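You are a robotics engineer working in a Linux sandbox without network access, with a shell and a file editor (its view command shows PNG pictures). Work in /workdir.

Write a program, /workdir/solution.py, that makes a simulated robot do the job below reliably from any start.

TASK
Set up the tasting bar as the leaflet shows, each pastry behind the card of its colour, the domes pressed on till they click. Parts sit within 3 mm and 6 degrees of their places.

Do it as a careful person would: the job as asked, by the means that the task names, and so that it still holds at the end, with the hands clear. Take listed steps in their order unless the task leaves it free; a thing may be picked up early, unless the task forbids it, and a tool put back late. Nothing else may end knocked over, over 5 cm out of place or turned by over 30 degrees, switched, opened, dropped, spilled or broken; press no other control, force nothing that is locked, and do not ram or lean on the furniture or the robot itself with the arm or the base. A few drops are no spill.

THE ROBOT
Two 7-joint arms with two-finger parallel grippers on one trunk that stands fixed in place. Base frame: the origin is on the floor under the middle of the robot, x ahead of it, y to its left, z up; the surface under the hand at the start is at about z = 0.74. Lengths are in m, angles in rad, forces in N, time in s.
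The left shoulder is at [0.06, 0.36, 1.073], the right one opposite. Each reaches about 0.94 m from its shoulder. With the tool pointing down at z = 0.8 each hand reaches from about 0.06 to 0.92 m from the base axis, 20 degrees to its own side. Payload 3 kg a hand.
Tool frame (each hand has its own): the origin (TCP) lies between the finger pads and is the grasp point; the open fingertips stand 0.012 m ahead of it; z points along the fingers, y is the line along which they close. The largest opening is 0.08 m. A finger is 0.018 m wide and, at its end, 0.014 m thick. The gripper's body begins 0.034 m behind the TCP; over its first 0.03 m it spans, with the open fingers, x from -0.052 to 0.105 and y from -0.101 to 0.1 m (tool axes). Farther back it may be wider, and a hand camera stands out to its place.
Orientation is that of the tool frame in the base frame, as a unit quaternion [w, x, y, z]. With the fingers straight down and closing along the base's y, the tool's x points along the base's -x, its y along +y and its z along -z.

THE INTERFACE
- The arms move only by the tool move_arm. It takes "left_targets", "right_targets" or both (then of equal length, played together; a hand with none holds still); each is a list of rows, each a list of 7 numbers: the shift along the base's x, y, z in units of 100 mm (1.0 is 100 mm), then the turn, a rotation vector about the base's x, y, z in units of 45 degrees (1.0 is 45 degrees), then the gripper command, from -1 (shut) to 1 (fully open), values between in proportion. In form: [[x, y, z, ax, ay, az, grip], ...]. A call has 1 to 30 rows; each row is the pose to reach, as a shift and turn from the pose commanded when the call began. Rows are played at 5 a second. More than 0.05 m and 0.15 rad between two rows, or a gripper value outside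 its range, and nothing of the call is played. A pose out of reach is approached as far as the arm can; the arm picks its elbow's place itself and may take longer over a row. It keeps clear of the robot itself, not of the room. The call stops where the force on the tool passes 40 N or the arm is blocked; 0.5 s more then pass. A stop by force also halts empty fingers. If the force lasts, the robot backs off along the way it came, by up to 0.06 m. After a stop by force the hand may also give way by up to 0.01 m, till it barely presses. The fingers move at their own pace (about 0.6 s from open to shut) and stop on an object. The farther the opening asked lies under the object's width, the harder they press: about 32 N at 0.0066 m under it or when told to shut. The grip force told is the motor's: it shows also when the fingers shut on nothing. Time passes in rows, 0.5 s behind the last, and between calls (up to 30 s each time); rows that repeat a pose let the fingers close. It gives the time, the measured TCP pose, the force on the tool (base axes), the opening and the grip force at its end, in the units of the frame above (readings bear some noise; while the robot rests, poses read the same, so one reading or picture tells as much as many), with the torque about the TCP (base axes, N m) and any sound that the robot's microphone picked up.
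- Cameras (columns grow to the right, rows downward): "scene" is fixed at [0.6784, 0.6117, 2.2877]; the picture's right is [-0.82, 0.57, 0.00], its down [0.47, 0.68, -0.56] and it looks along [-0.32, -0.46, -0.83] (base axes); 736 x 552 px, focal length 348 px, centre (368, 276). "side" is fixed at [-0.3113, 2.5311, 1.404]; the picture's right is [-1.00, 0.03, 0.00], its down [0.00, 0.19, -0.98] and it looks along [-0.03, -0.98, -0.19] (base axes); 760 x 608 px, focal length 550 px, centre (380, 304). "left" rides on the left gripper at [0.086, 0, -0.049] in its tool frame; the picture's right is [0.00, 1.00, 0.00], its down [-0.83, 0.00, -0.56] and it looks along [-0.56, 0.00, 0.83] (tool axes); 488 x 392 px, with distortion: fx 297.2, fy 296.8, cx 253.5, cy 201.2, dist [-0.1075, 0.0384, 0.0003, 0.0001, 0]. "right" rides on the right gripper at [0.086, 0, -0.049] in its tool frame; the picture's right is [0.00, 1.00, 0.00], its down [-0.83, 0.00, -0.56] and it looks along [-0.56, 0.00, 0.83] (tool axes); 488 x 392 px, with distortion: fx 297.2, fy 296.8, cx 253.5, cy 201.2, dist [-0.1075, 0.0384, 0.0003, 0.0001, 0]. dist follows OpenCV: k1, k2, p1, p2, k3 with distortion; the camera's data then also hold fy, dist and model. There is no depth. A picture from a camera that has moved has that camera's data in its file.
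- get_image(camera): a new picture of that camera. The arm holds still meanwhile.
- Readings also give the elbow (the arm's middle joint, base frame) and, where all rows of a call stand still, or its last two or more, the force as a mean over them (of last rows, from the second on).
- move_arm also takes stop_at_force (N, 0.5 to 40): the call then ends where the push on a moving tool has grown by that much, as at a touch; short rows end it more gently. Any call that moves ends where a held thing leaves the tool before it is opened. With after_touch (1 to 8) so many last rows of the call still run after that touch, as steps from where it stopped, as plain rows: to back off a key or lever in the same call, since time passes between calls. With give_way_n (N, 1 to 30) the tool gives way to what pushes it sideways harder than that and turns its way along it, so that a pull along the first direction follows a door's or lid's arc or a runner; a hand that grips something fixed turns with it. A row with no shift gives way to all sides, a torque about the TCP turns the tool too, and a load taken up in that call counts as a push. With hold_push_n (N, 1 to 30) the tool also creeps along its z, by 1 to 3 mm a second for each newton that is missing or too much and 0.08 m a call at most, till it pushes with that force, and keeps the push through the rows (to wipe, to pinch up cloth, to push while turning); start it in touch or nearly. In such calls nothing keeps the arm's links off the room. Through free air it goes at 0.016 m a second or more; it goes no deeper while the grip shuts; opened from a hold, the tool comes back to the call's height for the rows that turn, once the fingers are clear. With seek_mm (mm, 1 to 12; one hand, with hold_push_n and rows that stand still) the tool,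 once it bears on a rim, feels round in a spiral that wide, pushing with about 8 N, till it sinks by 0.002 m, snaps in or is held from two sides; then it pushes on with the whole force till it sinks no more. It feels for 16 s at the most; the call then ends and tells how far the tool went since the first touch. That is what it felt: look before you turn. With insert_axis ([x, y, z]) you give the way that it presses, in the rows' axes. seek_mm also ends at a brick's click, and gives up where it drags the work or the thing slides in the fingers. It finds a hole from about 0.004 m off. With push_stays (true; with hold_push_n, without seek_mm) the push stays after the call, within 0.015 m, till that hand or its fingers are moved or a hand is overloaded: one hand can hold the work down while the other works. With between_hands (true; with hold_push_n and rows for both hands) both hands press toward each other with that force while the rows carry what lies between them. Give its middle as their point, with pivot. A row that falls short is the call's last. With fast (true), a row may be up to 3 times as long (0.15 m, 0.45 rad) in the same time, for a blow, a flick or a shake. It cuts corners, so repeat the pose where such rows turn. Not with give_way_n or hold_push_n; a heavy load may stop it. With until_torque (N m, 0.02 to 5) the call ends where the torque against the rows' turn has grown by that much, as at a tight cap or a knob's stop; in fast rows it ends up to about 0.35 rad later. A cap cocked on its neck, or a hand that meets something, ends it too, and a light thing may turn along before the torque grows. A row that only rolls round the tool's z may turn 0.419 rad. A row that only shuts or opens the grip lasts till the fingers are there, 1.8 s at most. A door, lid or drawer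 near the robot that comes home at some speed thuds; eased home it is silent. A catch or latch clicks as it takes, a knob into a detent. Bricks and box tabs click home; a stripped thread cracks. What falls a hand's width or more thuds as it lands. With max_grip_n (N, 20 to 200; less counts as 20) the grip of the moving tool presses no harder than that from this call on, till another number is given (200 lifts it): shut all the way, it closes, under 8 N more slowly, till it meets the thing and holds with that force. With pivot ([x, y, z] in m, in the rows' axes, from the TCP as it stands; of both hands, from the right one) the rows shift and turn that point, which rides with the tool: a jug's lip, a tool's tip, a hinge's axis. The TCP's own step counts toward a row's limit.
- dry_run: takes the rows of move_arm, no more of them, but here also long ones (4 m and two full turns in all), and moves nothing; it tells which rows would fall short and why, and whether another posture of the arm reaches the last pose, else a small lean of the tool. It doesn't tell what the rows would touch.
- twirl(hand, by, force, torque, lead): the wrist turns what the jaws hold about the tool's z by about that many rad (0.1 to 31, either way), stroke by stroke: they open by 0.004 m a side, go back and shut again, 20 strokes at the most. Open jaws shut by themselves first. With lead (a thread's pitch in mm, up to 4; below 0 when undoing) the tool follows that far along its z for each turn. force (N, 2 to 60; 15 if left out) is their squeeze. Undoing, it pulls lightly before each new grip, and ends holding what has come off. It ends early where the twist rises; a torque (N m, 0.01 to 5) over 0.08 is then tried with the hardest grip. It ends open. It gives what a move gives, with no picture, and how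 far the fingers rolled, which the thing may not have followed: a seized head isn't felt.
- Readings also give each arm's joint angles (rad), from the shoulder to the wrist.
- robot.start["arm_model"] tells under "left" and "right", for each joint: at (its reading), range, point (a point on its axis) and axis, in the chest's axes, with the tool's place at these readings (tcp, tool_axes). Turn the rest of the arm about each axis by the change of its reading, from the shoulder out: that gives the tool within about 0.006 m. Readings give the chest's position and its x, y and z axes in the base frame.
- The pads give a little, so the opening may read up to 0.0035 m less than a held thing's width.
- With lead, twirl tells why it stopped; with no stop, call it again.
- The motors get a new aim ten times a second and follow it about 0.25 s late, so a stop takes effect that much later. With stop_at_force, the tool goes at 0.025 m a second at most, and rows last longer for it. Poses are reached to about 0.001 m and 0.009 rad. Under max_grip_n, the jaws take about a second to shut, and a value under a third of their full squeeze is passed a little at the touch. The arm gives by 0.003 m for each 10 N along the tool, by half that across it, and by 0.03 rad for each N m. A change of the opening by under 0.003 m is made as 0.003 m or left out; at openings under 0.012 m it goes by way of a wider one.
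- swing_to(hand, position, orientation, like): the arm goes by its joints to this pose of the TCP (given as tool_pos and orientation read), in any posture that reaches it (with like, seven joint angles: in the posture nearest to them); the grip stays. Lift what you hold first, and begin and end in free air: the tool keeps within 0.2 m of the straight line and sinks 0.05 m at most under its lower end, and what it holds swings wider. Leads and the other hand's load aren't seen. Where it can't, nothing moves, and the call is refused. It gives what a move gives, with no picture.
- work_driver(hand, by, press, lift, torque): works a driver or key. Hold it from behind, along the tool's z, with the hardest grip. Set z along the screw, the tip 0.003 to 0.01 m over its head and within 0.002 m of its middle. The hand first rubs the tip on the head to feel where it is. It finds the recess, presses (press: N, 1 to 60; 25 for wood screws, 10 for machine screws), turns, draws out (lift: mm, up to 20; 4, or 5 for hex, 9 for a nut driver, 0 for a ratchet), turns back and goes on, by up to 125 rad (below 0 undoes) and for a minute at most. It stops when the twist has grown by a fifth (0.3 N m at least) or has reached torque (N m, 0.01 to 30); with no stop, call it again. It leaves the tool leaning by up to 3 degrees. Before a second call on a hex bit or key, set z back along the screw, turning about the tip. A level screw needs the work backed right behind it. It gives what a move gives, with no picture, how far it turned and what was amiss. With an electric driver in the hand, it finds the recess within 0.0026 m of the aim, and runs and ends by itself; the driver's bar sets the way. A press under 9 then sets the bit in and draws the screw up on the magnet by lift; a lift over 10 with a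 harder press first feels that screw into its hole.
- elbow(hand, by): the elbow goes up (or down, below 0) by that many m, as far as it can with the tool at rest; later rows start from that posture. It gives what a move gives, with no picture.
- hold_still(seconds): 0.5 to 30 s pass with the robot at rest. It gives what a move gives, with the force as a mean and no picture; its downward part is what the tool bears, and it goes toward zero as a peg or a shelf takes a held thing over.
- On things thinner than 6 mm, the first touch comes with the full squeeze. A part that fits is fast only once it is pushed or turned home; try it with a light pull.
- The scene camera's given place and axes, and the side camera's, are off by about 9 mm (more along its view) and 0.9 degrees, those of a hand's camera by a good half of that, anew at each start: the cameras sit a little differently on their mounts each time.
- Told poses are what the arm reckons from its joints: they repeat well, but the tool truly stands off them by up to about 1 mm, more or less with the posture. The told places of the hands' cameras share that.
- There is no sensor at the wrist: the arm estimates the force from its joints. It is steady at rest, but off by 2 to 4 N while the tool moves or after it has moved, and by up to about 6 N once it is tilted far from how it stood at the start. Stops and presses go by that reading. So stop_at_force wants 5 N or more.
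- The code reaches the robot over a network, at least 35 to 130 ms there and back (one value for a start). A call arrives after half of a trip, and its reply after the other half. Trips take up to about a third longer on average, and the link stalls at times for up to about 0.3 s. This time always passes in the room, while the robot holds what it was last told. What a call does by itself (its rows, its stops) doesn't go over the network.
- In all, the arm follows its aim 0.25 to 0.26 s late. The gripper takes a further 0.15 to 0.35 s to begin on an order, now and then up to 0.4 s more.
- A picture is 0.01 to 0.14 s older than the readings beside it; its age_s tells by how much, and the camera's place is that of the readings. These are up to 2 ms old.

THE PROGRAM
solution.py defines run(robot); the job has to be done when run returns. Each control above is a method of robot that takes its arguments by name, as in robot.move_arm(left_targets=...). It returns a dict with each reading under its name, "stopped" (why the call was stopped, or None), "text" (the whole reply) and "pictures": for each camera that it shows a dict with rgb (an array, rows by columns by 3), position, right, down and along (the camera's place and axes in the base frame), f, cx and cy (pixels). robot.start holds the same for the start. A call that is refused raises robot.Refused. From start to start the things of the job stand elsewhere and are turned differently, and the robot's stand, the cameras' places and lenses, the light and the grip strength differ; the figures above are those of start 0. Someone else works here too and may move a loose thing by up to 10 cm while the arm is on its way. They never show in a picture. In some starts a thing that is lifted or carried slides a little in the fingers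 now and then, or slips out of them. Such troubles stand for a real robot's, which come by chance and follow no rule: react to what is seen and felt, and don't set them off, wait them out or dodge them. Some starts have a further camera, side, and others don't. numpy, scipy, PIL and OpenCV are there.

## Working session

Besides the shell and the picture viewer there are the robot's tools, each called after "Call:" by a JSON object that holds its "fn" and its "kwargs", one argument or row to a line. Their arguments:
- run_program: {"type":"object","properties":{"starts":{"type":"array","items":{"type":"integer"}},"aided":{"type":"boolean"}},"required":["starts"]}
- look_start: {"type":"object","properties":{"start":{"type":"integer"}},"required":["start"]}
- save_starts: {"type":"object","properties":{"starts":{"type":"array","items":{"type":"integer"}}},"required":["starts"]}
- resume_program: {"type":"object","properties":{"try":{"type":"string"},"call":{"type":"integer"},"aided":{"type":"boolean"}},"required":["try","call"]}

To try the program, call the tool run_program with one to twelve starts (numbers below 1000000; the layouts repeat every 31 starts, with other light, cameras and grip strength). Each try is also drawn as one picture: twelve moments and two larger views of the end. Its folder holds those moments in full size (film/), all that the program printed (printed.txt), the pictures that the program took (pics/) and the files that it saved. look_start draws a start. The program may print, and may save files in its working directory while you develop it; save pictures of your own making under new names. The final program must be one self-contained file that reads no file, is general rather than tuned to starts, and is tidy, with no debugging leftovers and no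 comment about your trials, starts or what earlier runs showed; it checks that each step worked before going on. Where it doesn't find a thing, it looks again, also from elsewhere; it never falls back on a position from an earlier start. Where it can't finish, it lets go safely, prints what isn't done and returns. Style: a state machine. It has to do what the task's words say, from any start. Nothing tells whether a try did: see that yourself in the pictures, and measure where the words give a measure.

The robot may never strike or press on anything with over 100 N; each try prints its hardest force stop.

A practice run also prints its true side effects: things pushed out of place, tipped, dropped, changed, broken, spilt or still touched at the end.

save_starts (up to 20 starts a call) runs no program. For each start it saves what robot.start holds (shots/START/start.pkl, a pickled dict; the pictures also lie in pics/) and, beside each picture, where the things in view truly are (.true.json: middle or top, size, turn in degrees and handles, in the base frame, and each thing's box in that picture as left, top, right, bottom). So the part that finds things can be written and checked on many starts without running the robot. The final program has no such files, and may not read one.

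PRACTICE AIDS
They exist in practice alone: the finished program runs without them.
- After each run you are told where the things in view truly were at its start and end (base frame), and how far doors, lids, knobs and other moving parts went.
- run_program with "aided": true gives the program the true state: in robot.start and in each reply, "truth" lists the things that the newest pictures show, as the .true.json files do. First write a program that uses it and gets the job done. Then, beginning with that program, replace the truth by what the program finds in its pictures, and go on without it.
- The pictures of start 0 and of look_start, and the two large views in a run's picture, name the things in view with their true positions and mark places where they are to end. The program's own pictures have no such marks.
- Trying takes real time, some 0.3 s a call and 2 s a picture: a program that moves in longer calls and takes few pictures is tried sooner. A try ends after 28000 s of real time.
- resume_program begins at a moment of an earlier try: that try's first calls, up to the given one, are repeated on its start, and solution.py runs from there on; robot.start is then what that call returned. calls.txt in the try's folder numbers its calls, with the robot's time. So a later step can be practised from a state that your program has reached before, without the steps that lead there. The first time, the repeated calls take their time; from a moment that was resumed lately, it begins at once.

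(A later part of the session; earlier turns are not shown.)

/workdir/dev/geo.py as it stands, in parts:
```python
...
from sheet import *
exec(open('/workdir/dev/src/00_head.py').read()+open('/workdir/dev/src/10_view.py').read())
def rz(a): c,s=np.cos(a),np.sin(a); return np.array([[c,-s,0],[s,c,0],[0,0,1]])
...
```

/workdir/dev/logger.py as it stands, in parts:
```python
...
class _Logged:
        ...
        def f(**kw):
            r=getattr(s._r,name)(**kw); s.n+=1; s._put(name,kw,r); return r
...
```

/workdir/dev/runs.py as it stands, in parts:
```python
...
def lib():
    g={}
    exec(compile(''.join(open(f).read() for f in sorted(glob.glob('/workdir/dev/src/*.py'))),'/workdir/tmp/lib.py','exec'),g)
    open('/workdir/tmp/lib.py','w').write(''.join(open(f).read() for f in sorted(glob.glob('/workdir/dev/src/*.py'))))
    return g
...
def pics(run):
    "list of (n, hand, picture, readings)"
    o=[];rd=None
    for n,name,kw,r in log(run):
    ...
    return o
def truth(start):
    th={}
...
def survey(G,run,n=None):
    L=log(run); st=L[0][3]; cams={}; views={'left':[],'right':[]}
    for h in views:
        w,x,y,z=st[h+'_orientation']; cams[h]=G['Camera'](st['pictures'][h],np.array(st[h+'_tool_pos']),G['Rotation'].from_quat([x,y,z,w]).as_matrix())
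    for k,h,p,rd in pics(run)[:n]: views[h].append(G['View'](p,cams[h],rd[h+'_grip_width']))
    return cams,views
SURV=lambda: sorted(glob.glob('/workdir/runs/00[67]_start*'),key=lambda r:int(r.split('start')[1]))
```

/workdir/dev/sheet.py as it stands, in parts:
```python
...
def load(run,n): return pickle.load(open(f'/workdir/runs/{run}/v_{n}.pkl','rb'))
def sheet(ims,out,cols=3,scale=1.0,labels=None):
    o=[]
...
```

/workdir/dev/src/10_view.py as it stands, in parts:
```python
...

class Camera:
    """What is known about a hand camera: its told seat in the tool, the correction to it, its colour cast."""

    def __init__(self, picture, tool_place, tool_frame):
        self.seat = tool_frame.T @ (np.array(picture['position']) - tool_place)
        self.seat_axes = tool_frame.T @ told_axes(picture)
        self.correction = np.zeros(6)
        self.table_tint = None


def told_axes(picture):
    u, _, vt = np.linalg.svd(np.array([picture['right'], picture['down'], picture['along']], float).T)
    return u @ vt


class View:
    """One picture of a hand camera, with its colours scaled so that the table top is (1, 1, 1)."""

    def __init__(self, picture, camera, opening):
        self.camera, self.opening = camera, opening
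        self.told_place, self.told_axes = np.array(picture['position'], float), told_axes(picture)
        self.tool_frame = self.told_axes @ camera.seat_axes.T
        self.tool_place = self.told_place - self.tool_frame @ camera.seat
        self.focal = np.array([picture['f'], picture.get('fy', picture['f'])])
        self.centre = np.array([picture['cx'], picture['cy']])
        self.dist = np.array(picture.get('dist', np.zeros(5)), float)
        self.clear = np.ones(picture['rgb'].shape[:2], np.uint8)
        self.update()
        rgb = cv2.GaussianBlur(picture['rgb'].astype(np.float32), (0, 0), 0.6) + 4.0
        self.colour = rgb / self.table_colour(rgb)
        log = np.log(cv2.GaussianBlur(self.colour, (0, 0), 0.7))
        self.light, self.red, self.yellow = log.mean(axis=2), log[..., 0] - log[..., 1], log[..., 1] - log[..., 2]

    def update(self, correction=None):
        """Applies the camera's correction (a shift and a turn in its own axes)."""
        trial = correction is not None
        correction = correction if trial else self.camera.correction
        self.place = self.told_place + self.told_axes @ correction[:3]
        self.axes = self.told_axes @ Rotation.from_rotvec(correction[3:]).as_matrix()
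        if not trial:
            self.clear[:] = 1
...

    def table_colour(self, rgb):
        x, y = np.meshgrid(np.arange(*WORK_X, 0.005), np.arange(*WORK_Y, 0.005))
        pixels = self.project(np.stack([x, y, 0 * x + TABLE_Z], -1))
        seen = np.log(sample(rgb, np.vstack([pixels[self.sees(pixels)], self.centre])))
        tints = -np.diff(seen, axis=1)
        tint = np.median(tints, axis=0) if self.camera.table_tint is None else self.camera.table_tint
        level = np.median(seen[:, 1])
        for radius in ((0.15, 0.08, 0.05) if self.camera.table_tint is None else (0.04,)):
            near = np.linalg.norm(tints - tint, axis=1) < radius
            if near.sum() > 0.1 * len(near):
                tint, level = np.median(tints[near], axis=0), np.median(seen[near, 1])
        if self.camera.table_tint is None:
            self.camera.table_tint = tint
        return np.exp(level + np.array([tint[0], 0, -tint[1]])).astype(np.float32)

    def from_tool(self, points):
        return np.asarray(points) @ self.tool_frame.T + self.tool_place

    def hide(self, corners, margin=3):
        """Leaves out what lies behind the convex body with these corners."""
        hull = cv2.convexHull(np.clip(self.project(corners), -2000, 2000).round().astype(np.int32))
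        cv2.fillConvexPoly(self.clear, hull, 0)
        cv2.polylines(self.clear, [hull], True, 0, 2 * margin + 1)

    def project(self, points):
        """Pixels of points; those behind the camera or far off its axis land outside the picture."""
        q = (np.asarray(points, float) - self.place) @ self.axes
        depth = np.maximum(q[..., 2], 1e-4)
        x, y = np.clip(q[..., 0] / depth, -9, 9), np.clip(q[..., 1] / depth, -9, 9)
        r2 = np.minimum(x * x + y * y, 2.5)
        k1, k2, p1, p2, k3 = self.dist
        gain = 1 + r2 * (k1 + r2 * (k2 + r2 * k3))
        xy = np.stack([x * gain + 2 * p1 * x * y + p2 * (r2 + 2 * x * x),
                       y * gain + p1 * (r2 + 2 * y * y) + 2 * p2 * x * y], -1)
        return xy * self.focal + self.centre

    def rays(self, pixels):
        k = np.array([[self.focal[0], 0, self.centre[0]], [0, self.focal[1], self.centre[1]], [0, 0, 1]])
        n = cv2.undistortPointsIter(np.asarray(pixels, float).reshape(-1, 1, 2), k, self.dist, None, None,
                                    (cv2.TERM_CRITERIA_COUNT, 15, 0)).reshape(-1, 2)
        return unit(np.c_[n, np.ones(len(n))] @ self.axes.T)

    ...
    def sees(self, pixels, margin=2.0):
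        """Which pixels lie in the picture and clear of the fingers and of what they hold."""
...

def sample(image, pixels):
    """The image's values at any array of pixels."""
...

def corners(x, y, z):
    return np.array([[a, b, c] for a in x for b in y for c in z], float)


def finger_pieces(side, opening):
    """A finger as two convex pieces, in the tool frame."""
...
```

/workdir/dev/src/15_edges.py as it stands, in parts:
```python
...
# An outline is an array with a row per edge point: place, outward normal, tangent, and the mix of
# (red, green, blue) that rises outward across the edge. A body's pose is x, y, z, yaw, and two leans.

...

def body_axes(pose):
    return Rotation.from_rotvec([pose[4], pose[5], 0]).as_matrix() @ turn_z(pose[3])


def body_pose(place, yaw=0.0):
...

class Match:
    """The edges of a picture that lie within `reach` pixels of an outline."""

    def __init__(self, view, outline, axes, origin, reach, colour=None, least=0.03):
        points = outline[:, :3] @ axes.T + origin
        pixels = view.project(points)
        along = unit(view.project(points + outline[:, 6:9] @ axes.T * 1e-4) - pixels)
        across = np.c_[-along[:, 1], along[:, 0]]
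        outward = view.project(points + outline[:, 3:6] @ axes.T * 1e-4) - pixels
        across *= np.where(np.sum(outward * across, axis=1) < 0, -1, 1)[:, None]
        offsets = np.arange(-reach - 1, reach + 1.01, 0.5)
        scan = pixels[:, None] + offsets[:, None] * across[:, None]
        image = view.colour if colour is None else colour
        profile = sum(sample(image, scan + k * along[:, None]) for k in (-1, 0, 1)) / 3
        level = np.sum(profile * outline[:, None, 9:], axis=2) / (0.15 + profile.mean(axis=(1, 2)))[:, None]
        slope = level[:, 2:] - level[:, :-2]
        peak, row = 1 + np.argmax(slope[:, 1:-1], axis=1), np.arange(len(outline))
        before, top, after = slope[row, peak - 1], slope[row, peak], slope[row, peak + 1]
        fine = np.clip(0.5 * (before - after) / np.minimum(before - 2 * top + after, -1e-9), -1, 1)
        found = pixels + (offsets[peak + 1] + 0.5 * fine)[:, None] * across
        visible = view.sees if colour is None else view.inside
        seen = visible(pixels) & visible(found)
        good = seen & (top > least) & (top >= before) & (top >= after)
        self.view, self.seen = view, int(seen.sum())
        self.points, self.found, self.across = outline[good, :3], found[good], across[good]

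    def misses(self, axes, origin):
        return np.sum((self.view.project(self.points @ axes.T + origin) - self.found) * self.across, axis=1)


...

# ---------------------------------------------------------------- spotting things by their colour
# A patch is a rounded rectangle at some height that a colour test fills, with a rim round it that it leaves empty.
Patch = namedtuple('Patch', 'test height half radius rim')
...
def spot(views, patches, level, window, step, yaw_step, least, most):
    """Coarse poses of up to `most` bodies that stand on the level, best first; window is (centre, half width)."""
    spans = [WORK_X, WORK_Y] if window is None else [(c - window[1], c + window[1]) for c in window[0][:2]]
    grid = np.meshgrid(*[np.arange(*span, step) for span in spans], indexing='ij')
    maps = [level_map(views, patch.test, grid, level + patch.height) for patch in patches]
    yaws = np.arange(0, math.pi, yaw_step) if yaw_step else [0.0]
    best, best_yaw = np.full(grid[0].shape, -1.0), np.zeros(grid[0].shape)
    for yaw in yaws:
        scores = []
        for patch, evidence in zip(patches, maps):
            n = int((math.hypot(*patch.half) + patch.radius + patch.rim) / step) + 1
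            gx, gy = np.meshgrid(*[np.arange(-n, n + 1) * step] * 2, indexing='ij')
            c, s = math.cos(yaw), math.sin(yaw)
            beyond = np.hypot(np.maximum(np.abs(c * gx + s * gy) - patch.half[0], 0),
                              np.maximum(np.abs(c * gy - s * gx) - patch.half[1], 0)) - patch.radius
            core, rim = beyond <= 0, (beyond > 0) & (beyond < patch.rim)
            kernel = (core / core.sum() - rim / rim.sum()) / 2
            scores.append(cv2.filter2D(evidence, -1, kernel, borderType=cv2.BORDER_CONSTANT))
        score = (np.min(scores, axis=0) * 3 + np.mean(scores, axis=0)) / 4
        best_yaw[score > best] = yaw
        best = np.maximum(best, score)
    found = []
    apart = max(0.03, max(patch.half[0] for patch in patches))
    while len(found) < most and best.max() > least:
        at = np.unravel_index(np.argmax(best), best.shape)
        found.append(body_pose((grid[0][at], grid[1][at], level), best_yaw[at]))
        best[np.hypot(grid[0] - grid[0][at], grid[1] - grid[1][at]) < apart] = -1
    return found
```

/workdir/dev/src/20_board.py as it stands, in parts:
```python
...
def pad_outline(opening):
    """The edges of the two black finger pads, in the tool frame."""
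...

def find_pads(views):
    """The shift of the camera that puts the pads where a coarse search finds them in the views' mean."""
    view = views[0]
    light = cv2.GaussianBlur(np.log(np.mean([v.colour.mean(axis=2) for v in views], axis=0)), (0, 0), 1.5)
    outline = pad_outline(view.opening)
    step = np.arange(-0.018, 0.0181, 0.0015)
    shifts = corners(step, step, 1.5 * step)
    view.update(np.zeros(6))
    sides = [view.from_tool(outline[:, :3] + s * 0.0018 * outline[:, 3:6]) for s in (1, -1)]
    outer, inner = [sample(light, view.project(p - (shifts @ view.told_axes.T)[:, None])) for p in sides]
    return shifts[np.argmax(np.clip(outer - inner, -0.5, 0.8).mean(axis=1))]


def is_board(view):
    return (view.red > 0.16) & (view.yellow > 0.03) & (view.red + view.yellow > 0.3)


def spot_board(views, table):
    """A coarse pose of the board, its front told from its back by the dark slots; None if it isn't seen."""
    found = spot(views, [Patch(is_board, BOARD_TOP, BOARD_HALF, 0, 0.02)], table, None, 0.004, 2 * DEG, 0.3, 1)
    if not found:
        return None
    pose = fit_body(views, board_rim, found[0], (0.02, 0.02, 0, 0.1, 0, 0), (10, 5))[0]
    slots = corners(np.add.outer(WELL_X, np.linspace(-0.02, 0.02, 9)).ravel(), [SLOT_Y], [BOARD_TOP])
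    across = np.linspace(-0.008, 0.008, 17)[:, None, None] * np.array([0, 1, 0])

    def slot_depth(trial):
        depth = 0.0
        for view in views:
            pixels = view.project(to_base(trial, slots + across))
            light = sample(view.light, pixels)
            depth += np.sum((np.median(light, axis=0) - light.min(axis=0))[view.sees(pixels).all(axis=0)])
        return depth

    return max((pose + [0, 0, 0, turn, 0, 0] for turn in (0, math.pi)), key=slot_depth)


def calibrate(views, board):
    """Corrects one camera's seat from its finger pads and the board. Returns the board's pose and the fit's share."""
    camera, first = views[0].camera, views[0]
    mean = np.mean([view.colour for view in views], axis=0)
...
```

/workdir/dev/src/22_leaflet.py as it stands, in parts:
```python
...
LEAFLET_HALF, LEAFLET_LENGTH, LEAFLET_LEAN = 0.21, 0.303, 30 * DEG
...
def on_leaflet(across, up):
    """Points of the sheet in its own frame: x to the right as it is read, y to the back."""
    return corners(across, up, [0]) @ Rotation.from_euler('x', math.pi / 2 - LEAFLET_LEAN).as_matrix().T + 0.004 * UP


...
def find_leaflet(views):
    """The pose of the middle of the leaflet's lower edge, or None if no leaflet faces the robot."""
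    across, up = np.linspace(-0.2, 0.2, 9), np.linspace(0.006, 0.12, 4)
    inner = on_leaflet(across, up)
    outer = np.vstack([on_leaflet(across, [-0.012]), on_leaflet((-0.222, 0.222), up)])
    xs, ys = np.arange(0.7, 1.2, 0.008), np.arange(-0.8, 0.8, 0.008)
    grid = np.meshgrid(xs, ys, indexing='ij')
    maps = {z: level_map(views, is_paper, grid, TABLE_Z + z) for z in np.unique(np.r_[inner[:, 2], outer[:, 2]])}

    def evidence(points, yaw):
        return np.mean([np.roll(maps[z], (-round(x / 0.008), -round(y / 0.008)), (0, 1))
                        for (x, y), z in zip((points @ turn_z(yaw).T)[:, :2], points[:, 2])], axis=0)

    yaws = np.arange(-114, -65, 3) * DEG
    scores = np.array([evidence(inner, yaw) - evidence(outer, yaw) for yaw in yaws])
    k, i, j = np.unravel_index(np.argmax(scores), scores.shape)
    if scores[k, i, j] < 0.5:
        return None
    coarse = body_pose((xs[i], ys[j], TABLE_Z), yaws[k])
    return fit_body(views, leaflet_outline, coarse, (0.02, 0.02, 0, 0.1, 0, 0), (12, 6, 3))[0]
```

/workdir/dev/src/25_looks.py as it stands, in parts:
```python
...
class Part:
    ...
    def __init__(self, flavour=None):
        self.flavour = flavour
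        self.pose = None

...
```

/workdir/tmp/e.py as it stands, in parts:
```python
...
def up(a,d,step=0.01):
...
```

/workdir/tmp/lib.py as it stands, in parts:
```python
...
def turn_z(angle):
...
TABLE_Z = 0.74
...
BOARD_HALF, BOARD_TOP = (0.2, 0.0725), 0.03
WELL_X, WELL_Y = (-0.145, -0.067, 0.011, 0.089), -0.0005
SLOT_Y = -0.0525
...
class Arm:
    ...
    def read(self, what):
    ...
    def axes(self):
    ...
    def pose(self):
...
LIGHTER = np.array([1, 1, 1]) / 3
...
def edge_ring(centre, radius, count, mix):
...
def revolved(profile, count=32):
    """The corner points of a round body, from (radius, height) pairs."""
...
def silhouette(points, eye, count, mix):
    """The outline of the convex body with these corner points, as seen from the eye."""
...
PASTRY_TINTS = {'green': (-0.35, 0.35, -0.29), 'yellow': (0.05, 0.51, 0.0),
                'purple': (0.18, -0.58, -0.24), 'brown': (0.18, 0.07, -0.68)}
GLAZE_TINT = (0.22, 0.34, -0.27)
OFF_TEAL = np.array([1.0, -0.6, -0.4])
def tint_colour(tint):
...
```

```bash
cd /workdir && cp -r dev/src dev/src_old && cat > dev/src/00_head.py <<'E'
"""Sets up the tasting bar: cups, pastries, domes, cards, toothpick pot, rods and sign, in the leaflet's order.

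The hand cameras are calibrated on the finger pads and the board. Parts are spotted by colour and measured by
fitting their outlines; a planner picks the hand, the grip and a clear path; a state machine does and checks each step.
"""
import itertools
import math
from collections import namedtuple
from enum import Enum, auto

import cv2
import numpy as np
from scipy.optimize import least_squares
from scipy.spatial.transform import Rotation

DEG = math.pi / 180
UP = np.array([0.0, 0.0, 1.0])
TOOL_DOWN = np.diag([-1.0, 1.0, -1.0])


# ---------------------------------------------------------------- geometry (metres, radians)

def unit(v):
    v = np.asarray(v, float)
    return v / np.maximum(np.linalg.norm(v, axis=-1, keepdims=True), 1e-12)


def wrap(angle, period=2 * math.pi):
    return (angle + period / 2) % period - period / 2


def turn(rotation_vector):
    return cv2.Rodrigues(np.array(rotation_vector, float))[0]


def corners(x, y, z):
    return np.array(list(itertools.product(x, y, z)), float)


class Frame:
    """A place and three axes. Calling it takes points from its own axes to those it is given in."""

    def __init__(self, origin, axes=np.eye(3)):
        self.origin, self.axes = np.array(origin, float), axes

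    def __call__(self, points):
        return np.asarray(points, float) @ self.axes.T + self.origin

    def __matmul__(self, other):
        return Frame(self(other.origin), self.axes @ other.axes)

    def local(self, points):
        return (np.asarray(points, float) - self.origin) @ self.axes

    def inverse(self):
        return Frame(-self.origin @ self.axes, self.axes.T)

    def moved(self, change):
        """This frame after a shift and a turn (six numbers) in its own axes."""
        return self @ Frame(change[:3], turn(change[3:]))

    @property
    def yaw(self):
        return math.atan2(self.axes[1, 0], self.axes[0, 0])

    @property
    def tilt(self):
        return math.acos(np.clip(self.axes[2, 2], -1, 1))


def upright(place, yaw=0.0):
    return Frame(place, turn(yaw * UP))


def apart(a, b):
    """The distance of two places as seen from above."""
    return math.hypot(a[0] - b[0], a[1] - b[1])


def pose_at(point, yaw, pitch=0.0, roll=0.0):
    """A tool pose. Yaw counts whole turns; pitch leans the tool about its closing axis, camera side up."""
    return np.array([point[0], point[1], point[2], yaw, pitch, roll], float)


def tool_axes(poses):
    return Rotation.from_euler('ZYX', np.asarray(poses)[..., 3:]).as_matrix() @ TOOL_DOWN


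def tool_frame(pose):
    return Frame(pose[:3], tool_axes(pose))


def tool_pose(frame, near_yaw):
    yaw, pitch, roll = Rotation.from_matrix(frame.axes @ TOOL_DOWN).as_euler('ZYX')
    return pose_at(frame.origin, near_yaw + wrap(yaw - near_yaw), pitch, roll)


def raised(poses, by):
    return poses + np.array([0, 0, by, 0, 0, 0])
E
python3 - <<'E'
p='dev/src/10_view.py'; s=open(p).read()
a=s.index('class Camera:'); b=s.index('    def table_colour')
s=s[:a]+'''class Camera:
    """What is known about a hand camera: its told seat in the tool, the correction to it, its colour cast."""

    def __init__(self, picture, tool):
        self.seat = tool.inverse() @ told_frame(picture)
        self.correction = np.zeros(6)
        self.table_tint = None


def told_frame(picture):
    u, _, vt = np.linalg.svd(np.array([picture['right'], picture['down'], picture['along']], float).T)
    return Frame(picture['position'], u @ vt)


class View:
    """One picture of a hand camera, with its colours scaled so that the table top is (1, 1, 1)."""

    def __init__(self, picture, camera, opening):
        self.camera, self.opening = camera, opening
        self.told = told_frame(picture)
        self.tool = self.told @ camera.seat.inverse()
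        self.focal = np.array([picture['f'], picture.get('fy', picture['f'])])
        self.centre = np.array([picture['cx'], picture['cy']])
        self.dist = np.array(picture.get('dist', np.zeros(5)), float)
        self.clear = np.ones(picture['rgb'].shape[:2], np.uint8)
        self.update()
        rgb = cv2.GaussianBlur(picture['rgb'].astype(np.float32), (0, 0), 0.6) + 4.0
        self.colour = rgb / self.table_colour(rgb)
        log = np.log(cv2.GaussianBlur(self.colour, (0, 0), 0.7))
        self.light, self.red, self.yellow = log.mean(axis=2), log[..., 0] - log[..., 1], log[..., 1] - log[..., 2]

    def correct(self, correction):
        self.frame = self.told.moved(correction)
        self.place = self.frame.origin

    def update(self):
        """Applies the camera's correction and leaves out the fingers."""
        self.correct(self.camera.correction)
        self.clear[:] = 1
        for side in (1, -1):
            for piece in finger_pieces(side, self.opening):
                self.hide(self.tool(piece))

'''+s[b:]
s=s.replace('''    def from_tool(self, points):
        return np.asarray(points) @ self.tool_frame.T + self.tool_place

''','')
s=s.replace("q = (np.asarray(points, float) - self.place) @ self.axes","q = self.frame.local(points)").replace("@ self.axes.T)","@ self.frame.axes.T)")
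s=s.replace('''def corners(x, y, z):
    return np.array([[a, b, c] for a in x for b in y for c in z], float)


''','')
s=s.replace('''def hide(self, corners, margin=3):
        """Leaves out what lies behind the convex body with these corners."""
        hull = cv2.convexHull(np.clip(self.project(corners)''','''def hide(self, points, margin=3):
        """Leaves out what lies behind the convex body with these corner points."""
        hull = cv2.convexHull(np.clip(self.project(points)''')
open(p,'w').write(s)

p='dev/src/15_edges.py'; s=open(p).read()
s=s.replace(" A body's pose is x, y, z, yaw, and two leans.","")
a=s.index('def body_axes'); b=s.index('class Match'); s=s[:a]+s[b:]
s=s.replace('''outline, axes, origin, reach, colour=None, least=0.03):
        points = outline[:, :3] @ axes.T + origin
        pixels = view.project(points)
        along = unit(view.project(points + outline[:, 6:9] @ axes.T * 1e-4) - pixels)
        across = np.c_[-along[:, 1], along[:, 0]]
        outward = view.project(points + outline[:, 3:6] @ axes.T * 1e-4) - pixels''','''outline, frame, reach, colour=None):
        pixels = view.project(frame(outline[:, :3]))
        along = unit(view.project(frame(outline[:, :3] + outline[:, 6:9] * 1e-4)) - pixels)
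        across = np.c_[-along[:, 1], along[:, 0]]
        outward = view.project(frame(outline[:, :3] + outline[:, 3:6] * 1e-4)) - pixels''').replace("(top > least)","(top > 0.03)")
a=s.index('    def misses(self, axes'); b=s.index('# ---------------------------------------------------------------- spotting')
s=s[:a]+'''    def misses(self, frame):
        return np.sum((self.view.project(frame(self.points)) - self.found) * self.across, axis=1)


def solve(misses, start, slack, reach):
    """Robust least squares over the unknowns that have some slack; the slack also ties them to zero."""
    free, scale = np.flatnonzero(slack), max(0.6, reach / 4)

    def filled(x):
        full = np.zeros(len(slack))
        full[free] = x * slack[free]
        return full

    def residuals(x):
        e = misses(filled(x))
        return np.r_[np.sign(e) * scale * np.sqrt(np.log1p((e / scale) ** 2)), x]

    return filled(least_squares(residuals, start[free] / slack[free], ftol=1e-4, x_scale=1.0, max_nfev=25).x)


Fit = namedtuple('Fit', 'frame share count')


def fit_body(views, shape, frame, slack, reaches=(8, 4, 2), about=None, start=np.zeros(6)):
    """Fits a body's outline to the views; the slack is given in the axes `about` (by default its own).

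    Returns its frame, the share of its visible outline that fits, and the count of these edge points.
    """
    about = about or frame
    held, change, slack = about.inverse() @ frame, np.array(start, float), np.array(slack, float)
    for reach in reaches:
        frame = about.moved(change) @ held
        matches = [Match(view, shape(frame.local(view.place)), frame, reach) for view in views]

        def misses(trial):
            trial_frame = about.moved(trial) @ held
            return np.concatenate([match.misses(trial_frame) for match in matches])

        change = solve(misses, change, slack, reach)
    count = int(np.sum(np.abs(misses(change)) < 1.2))
    return Fit(about.moved(change) @ held, count / max(1, sum(match.seen for match in matches)), count)


'''+s[b:]
s=s.replace("found.append(body_pose((grid[0][at], grid[1][at], level), best_yaw[at]))","found.append((best[at], upright((grid[0][at], grid[1][at], level), best_yaw[at])))")
s=s.replace("apart = max(","spacing = max(").replace("< apart]","< spacing]").replace('"""Coarse poses of','"""Scores and coarse frames of')
open(p,'w').write(s)

p='dev/src/20_board.py'; s=open(p).read()
a=s.index('def find_pads')
s=s[:a]+'''def find_pads(views):
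    """The shift of the camera that puts the pads where a coarse search finds them in the views' mean."""
    view = views[0]
    light = cv2.GaussianBlur(np.log(np.mean([v.colour.mean(axis=2) for v in views], axis=0)), (0, 0), 1.5)
    outline = pad_outline(view.opening)
    step = np.arange(-0.018, 0.0181, 0.0015)
    shifts = corners(step, step, 1.5 * step)
    view.correct(np.zeros(6))
    sides = [view.tool(outline[:, :3] + s * 0.0018 * outline[:, 3:6]) for s in (1, -1)]
    outer, inner = [sample(light, view.project(p - (shifts @ view.told.axes.T)[:, None])) for p in sides]
    return shifts[np.argmax(np.clip(outer - inner, -0.5, 0.8).mean(axis=1))]


def is_board(view):
    return (view.red > 0.16) & (view.yellow > 0.03) & (view.red + view.yellow > 0.3)


def spot_board(views):
    """A coarse frame of the board, its front told from its back by the dark slots; None if it isn't seen."""
    found = spot(views, [Patch(is_board, BOARD_TOP, BOARD_HALF, 0, 0.02)], TABLE_Z, None, 0.004, 2 * DEG, 0.3, 1)
    if not found:
        return None
    board = fit_body(views, board_rim, found[0][1], (0.02, 0.02, 0, 0, 0, 0.1), (10, 5)).frame
    slots = corners(np.add.outer(WELL_X, np.linspace(-0.02, 0.02, 9)).ravel(), [SLOT_Y], [BOARD_TOP])
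    across = np.linspace(-0.008, 0.008, 17)[:, None, None] * np.array([0, 1, 0])

    def slot_depth(trial):
        depth = 0.0
        for view in views:
            pixels = view.project(trial(slots + across))
            light = sample(view.light, pixels)
            depth += np.sum((np.median(light, axis=0) - light.min(axis=0))[view.sees(pixels).all(axis=0)])
        return depth

    return max((upright(board.origin, board.yaw + half_turn) for half_turn in (0, math.pi)), key=slot_depth)


def calibrate(views, coarse):
    """Corrects one camera's seat from its finger pads and the board. Returns the fit of the board."""
    camera, first = views[0].camera, views[0]
    mean = np.mean([view.colour for view in views], axis=0)
    unknowns = np.r_[camera.correction, np.zeros(6)]
    slack = np.array([0.02, 0.02, 0.02, 0.03, 0.03, 0.03, 0.05, 0.05, 0.02, 0, 0, 0.1])
    for reach in (10, 5, 3, 2):
        board, shape = coarse.moved(unknowns[6:]), board_rim if reach > 3 else board_outline
        pads = Match(first, pad_outline(first.opening), first.tool, max(3, reach * 0.6), mean)
        matches = [Match(view, shape(board.local(view.place)), board, reach) for view in views]

        def misses(trial):
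            for view in views:
                view.correct(trial[:6])
            trial_board = coarse.moved(trial[6:])
            return np.concatenate([match.misses(trial_board) for match in matches] + [pads.misses(first.tool)] * 3)

        unknowns = solve(misses, unknowns, slack, reach)
        count = int(np.sum(np.abs(misses(unknowns)) < 1.0))
        camera.correction = unknowns[:6]
        for view in views:
            view.update()
    return Fit(coarse.moved(unknowns[6:]), count / (sum(match.seen for match in matches) + 3 * pads.seen), count)
'''
open(p,'w').write(s)

p='dev/src/22_leaflet.py'; s=open(p).read()
s=s.replace("Rotation.from_euler('x', math.pi / 2 - LEAFLET_LEAN).as_matrix().T","turn((math.pi / 2 - LEAFLET_LEAN, 0, 0)).T").replace("turn_z(yaw)","turn(yaw * UP)").replace("body_pose(","upright(").replace("(0.02, 0.02, 0, 0.1, 0, 0), (12, 6, 3))[0]","(0.02, 0.02, 0, 0, 0, 0.1), (12, 6, 3)).frame").replace("The pose of","The frame of")
open(p,'w').write(s)

p='dev/runs.py'; s=open(p).read()
s=s.replace("np.array(st[h+'_tool_pos']),G['Rotation'].from_quat([x,y,z,w]).as_matrix())","G['Frame'](st[h+'_tool_pos'],G['Rotation'].from_quat([x,y,z,w]).as_matrix()))")
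s+='''
def calibrated(G,run,n=12):
    cams,views=survey(G,run,n)
    for h in views:
        cams[h].correction[:3]=G['find_pads'](views[h])
        for v in views[h]: v.update()
    b=G['spot_board'](views['left']+views['right']); fits={h:G['calibrate'](views[h],b) for h in views}
    return cams,views,fits
def bgr(v,gain=150): return np.clip(v.colour[:,:,::-1]*gain,0,255).astype(np.uint8).copy()
def draw(v,outline,frame,scale=2,crop=None,col=(0,0,255)):
    im=bgr(v); im=cv2.resize(im,None,fx=scale,fy=scale,interpolation=cv2.INTER_CUBIC); px=(v.project(frame(outline[:,:3]))+0.5)*scale-0.5
    for q in px: cv2.circle(im,tuple(np.clip(q,-9999,9999).round().astype(int).tolist()),1,col,-1)
    if crop:
        c=np.clip(np.median(px,axis=0),crop//2,np.array(im.shape[1::-1])-crop//2).astype(int); im=im[c[1]-crop//2:c[1]+crop//2,c[0]-crop//2:c[0]+crop//2]
    return im
def side(v,c,nx,ny,res,grid=5,gain=150):
    d=np.array(c)-v.place; d[2]=0; d/=np.linalg.norm(d); ex=np.array([d[1],-d[0],0]); ey=np.array([0,0,1.])
    gx,gy=np.meshgrid((np.arange(nx)-nx//2)*res,-(np.arange(ny)-ny//2)*res)
    uv=v.project(np.array(c)+gx[...,None]*ex+gy[...,None]*ey).astype(np.float32)
    im=cv2.remap(bgr(v,gain),uv[...,0],uv[...,1],cv2.INTER_CUBIC); k=grid/1000/res
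    for i in range(-40,41):
        x=int(round(nx//2+i*k)); y=int(round(ny//2-i*k))
        if i%2==0: cv2.putText(im,str(i*grid),(x-10,12),0,.35,(0,0,255)); cv2.putText(im,str(i*grid),(0,y+4),0,.35,(0,0,255))
        for j in range(-40,41): cv2.circle(im,(x,int(round(ny//2-j*k))),1,(0,0,255),-1)
    return im
'''
open(p,'w').write(s)
E
sed -i 's/self.pose = None/self.frame = None/' dev/src/25_looks.py
cat > dev/t_cal.py <<'E'
import sys,time; sys.path.insert(0,'/workdir/dev')
from runs import *
G=lib(); globals().update(G); cal={}
for run in SURV():
    s=int(run.split('start')[1]); t0=time.time(); cams,views,fits=calibrated(G,run)
    T=[t for t in truth(s) if 'board' in t['name']][0]
    print(s,*[f"{np.round((f.frame.origin-[*T['centre'][:2],.74])*1000,1)} {wrap(f.frame.yaw-T['yaw']*DEG)/DEG:.2f} {f.share:.2f}" for f in fits.values()],'%.1fs'%(time.time()-t0))
    for h in cams: cal[s,h]=(cams[h].correction,cams[h].table_tint,fits[h].frame.origin,fits[h].frame.yaw)
pickle.dump(cal,open('/workdir/tmp/cal.pkl','wb'))
E
python3 dev/t_cal.py
```

```text
0 [ 1.1  0.2 -0.5] 0.17 0.98 [2.2 0.6 0.5] 0.10 0.98 1.8s
1 [ 0.4  0.7 -0.4] 0.04 0.98 [ 0.9  0.2 -0.2] -0.02 0.98 1.7s
2 [ 1.7 -0.2  0.5] 0.19 0.96 [ 0.7 -0.4  0.1] 0.16 0.97 1.7s
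3 [ 0.9  0.4 -0.6] -0.44 0.97 [ 1.   0.  -0.1] -0.52 0.98 1.6s
4 [-0.7  0.4  0.3] -0.15 0.97 [-0.5  0.3  0.2] -0.19 0.98 1.6s
5 [-0.4  0.2  0.1] 0.43 0.96 [-0.3  0.2  0.4] 0.37 0.98 1.7s
6 [ 0.   0.2 -0.1] 0.18 0.98 [-0.2  0.3  0.1] 0.11 0.97 1.7s
7 [ 0.2  0.5 -0. ] 0.19 0.97 [ 0.2 -0.  -0.1] 0.10 0.98 1.8s
8 [ 0.5 -0.3  0.9] 0.04 0.97 [1.2 0.8 0.5] 0.07 0.98 1.5s
9 [ 0.1 -0.6 -0.1] -0.14 0.97 [-0.3 -1.2 -0.3] -0.20 0.97 1.6s
10 [ 0.6  0.8 -0.4] 0.43 0.94 [-0.8  0.4 -0.7] 0.23 0.96 1.6s
11 [0.9 0.1 0.3] 0.21 0.98 [ 0.3  0.1 -0.4] 0.16 0.98 1.7s
12 [ 0.3 -0.3  0.2] 0.24 0.98 [ 0.5 -0.8 -0.6] 0.13 0.98 1.6s
13 [ 0.7  0.1 -0.4] -0.19 0.99 [ 0.9  0.3 -0.2] -0.28 0.98 1.5s
```

```bash
cd /workdir && cat >> dev/runs.py <<'E'
def closeups(G,run,start,startrun=None):
    "dict file number -> View, using the stored calibration of that start"
    cal=pickle.load(open('/workdir/tmp/cal.pkl','rb')); cams=survey(G,startrun or [r for r in SURV() if r.endswith('start%d'%start)][0],0)[0]; o={}
    for h in cams: cams[h].correction,cams[h].table_tint=cal[start,h][:2]
    for k,h,p,rd in pics(run): o[int(p['file'].split('_')[0])]=G['View'](p,cams[h],rd[h+'_grip_width'])
    return o
E
cat > tmp/q.py <<'E'
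import sys,time; sys.path.insert(0,'/workdir/dev')
from runs import *
G=lib(); globals().update(G)
A=closeups(G,'008_start0',0); B=closeups(G,'009_start0',0)
r=0.0002
ims=[side(A[25],(0.568,0.457,.75),340,340,r),side(A[43],(0.8205,0.29,.754),340,340,r),side(B[88],(0.4862,-0.3183,.76),340,340,r),side(B[75],(0.4862,-0.3183,.76),340,340,r),
 side(B[146],(0.5562,-0.3967,.76),340,340,r),side(B[163],(0.7665,0.0127,.86),340,340,r,gain=300),side(B[170],(0.7028,-0.0478,.79),340,340,r,gain=300),side(B[113],(0.649,0.197,.80),340,340,r)]
sheet(ims,'tmp/a.png',4,1)
E
python3 tmp/q.py
```

```text
(no output)
```

View /workdir/tmp/a.png

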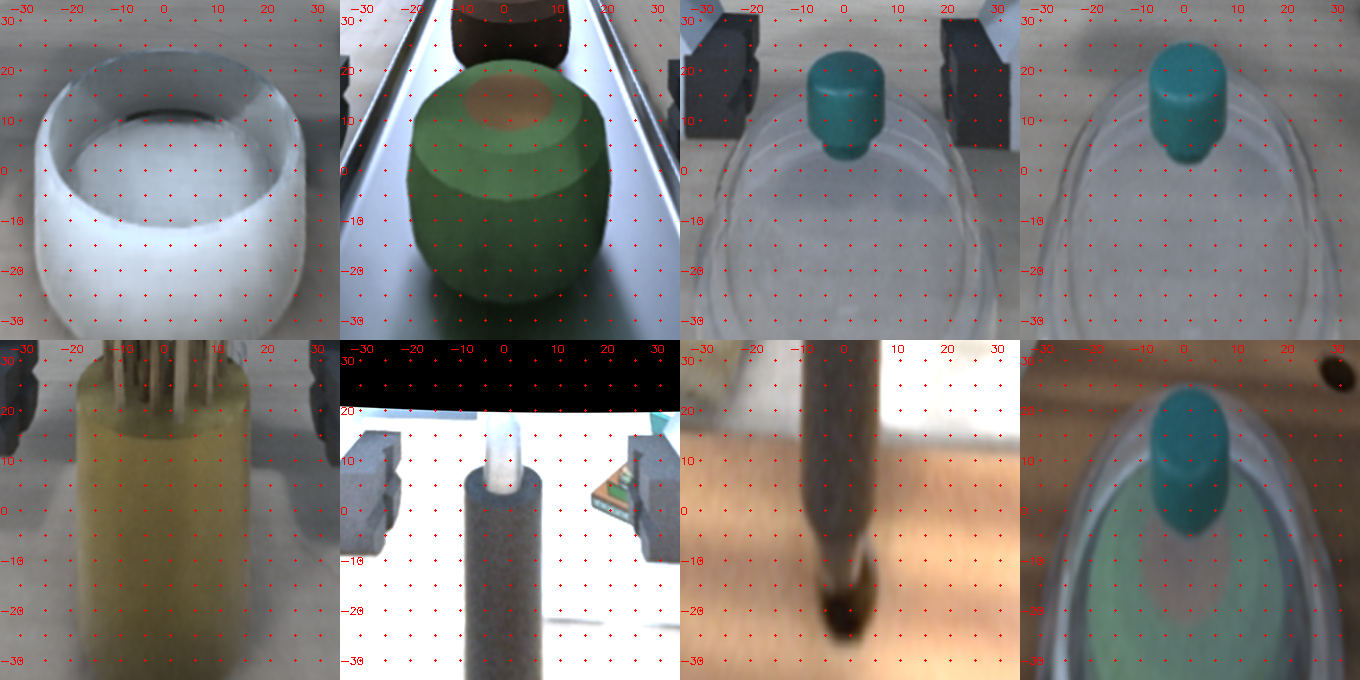

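```bash
cd /workdir && cat > dev/t_shape.py <<'E'
import sys,time; sys.path.insert(0,'/workdir/dev')
from runs import *
G=lib(); globals().update(G)
from scipy.optimize import minimize
A=closeups(G,'008_start0',0); B=closeups(G,'009_start0',0); S=closeups(G,'006_start0',0)
def tune(name,mk,p0,items):
    p0=np.array(p0,float); n=len(p0)
    def fr(x,i): f=items[i][1]; return Frame(f.origin+np.r_[x[n+2*i:n+2*i+2],0]/1000,f.axes)
    def cost(x,reach):
        c=[]
        for i,it in enumerate(items):
            f=fr(x,i); sh=mk(x[:n]/1000,*it[2:])
            for v in it[0]:
                m=Match(v,sh(f.local(v.place)),f,reach); e=m.misses(f)
                if m.seen>10: c.append((np.log1p((e/0.7)**2).sum()+(m.seen-len(e))*np.log1p((reach/0.7)**2))/m.seen)
        return np.mean(c)+1e-3*np.sum((x[:n]-p0)**2)
    x=np.r_[p0,np.zeros(2*len(items))]
    for step,reach in ((1,6),(.5,4),(.25,3),(.1,3)):
        best=cost(x,reach)
        for it in range(8):
            imp=False
            for k in range(len(x)):
                for s in (1,-1):
                    y=x.copy(); y[k]+=s*step; c=cost(y,reach)
                    if c<best: best,x,imp=c,y,True; break
            if not imp: break
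    print(name,np.round(x,2).tolist(),round(best,2))
    return [draw(it[0][0],mk(x[:n]/1000,*it[2:])(fr(x,i).local(it[0][0].place)),fr(x,i),2,330) for i,it in enumerate(items)]
ims=[]
wh=np.array([-0.3,0.3,1.0])
ims+=tune('knob',lambda p:lambda e:silhouette(revolved([(p[0],p[1]),(p[0],p[2]),(p[3],p[4])]),e,60,OFF_TEAL),[7.5,30,39,6.5,40],[([B[88],B[75],B[71]],upright((0.4862,-0.3183,.74))),([B[113],B[141],B[137]],upright((0.649,0.197,.778)))])
def pas(p,fl):
    d=tint_colour(PASTRY_TINTS[fl])
    return lambda e:np.vstack([edge_ring((0,0,p[0]),p[1],40,unit(d-tint_colour(GLAZE_TINT))),silhouette(revolved([(p[2],0),(p[3],p[4]),(p[3],p[5]),(p[6],p[0])]),e,60,unit(d.mean()-d))])
ims+=tune('pastry',pas,[24,9,17,20,4,19.5,15],[([A[43],S[7]],upright((0.8205,0.29,.744)),'green'),([A[43],A[51],S[7]],upright((0.8215,0.23,.744)),'purple')])
ims+=tune('pot',lambda p:lambda e:silhouette(revolved([(p[0],0),(p[1],.002),(p[1],p[2])]),e,60,np.array([0,-1.,1])),[16.5,17,42],[([B[146],B[71],S[23],S[30]],upright((0.5562,-0.3967,.74))),([B[159],B[170],B[172]],upright((0.649,-0.113,.756)))])
ims+=tune('cup',lambda p:lambda e:np.vstack([silhouette(revolved([(p[0],0),(p[1],p[2]),(p[1],p[3])]),e,60,-wh)]),[24,26,3,20],[([A[25],S[7],S[5]],upright((0.568,0.457,.74)))])
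ims+=tune('rod',lambda p:lambda e:silhouette(revolved([(p[0],p[1]),(p[0],p[2])]),e,90,LIGHTER),[8,14,118],[([B[163],S[15],S[19]],upright((0.7665,0.0127,.748)))])
sheet(ims,'tmp/a.png',4,1)
E
python3 dev/t_shape.py
```

```text
knob [7.35, 30.0, 38.9, 6.5, 40.0, 1.0, 0.9, 0.0, 0.25] 0.69
pastry [24.5, 8.9, 16.5, 19.0, 4.25, 20.25, 14.25, -0.25, -0.25, -0.4, 0.0] 0.46
pot [15.25, 16.75, 45.9, 0.0, 1.0, 0.5, -0.5] 1.07
cup [23.75, 25.75, 2.75, 20.15, 0.0, 0.25] 0.6
rod [7.7, 17.45, 118.0, -0.35, 1.2] 0.53
```

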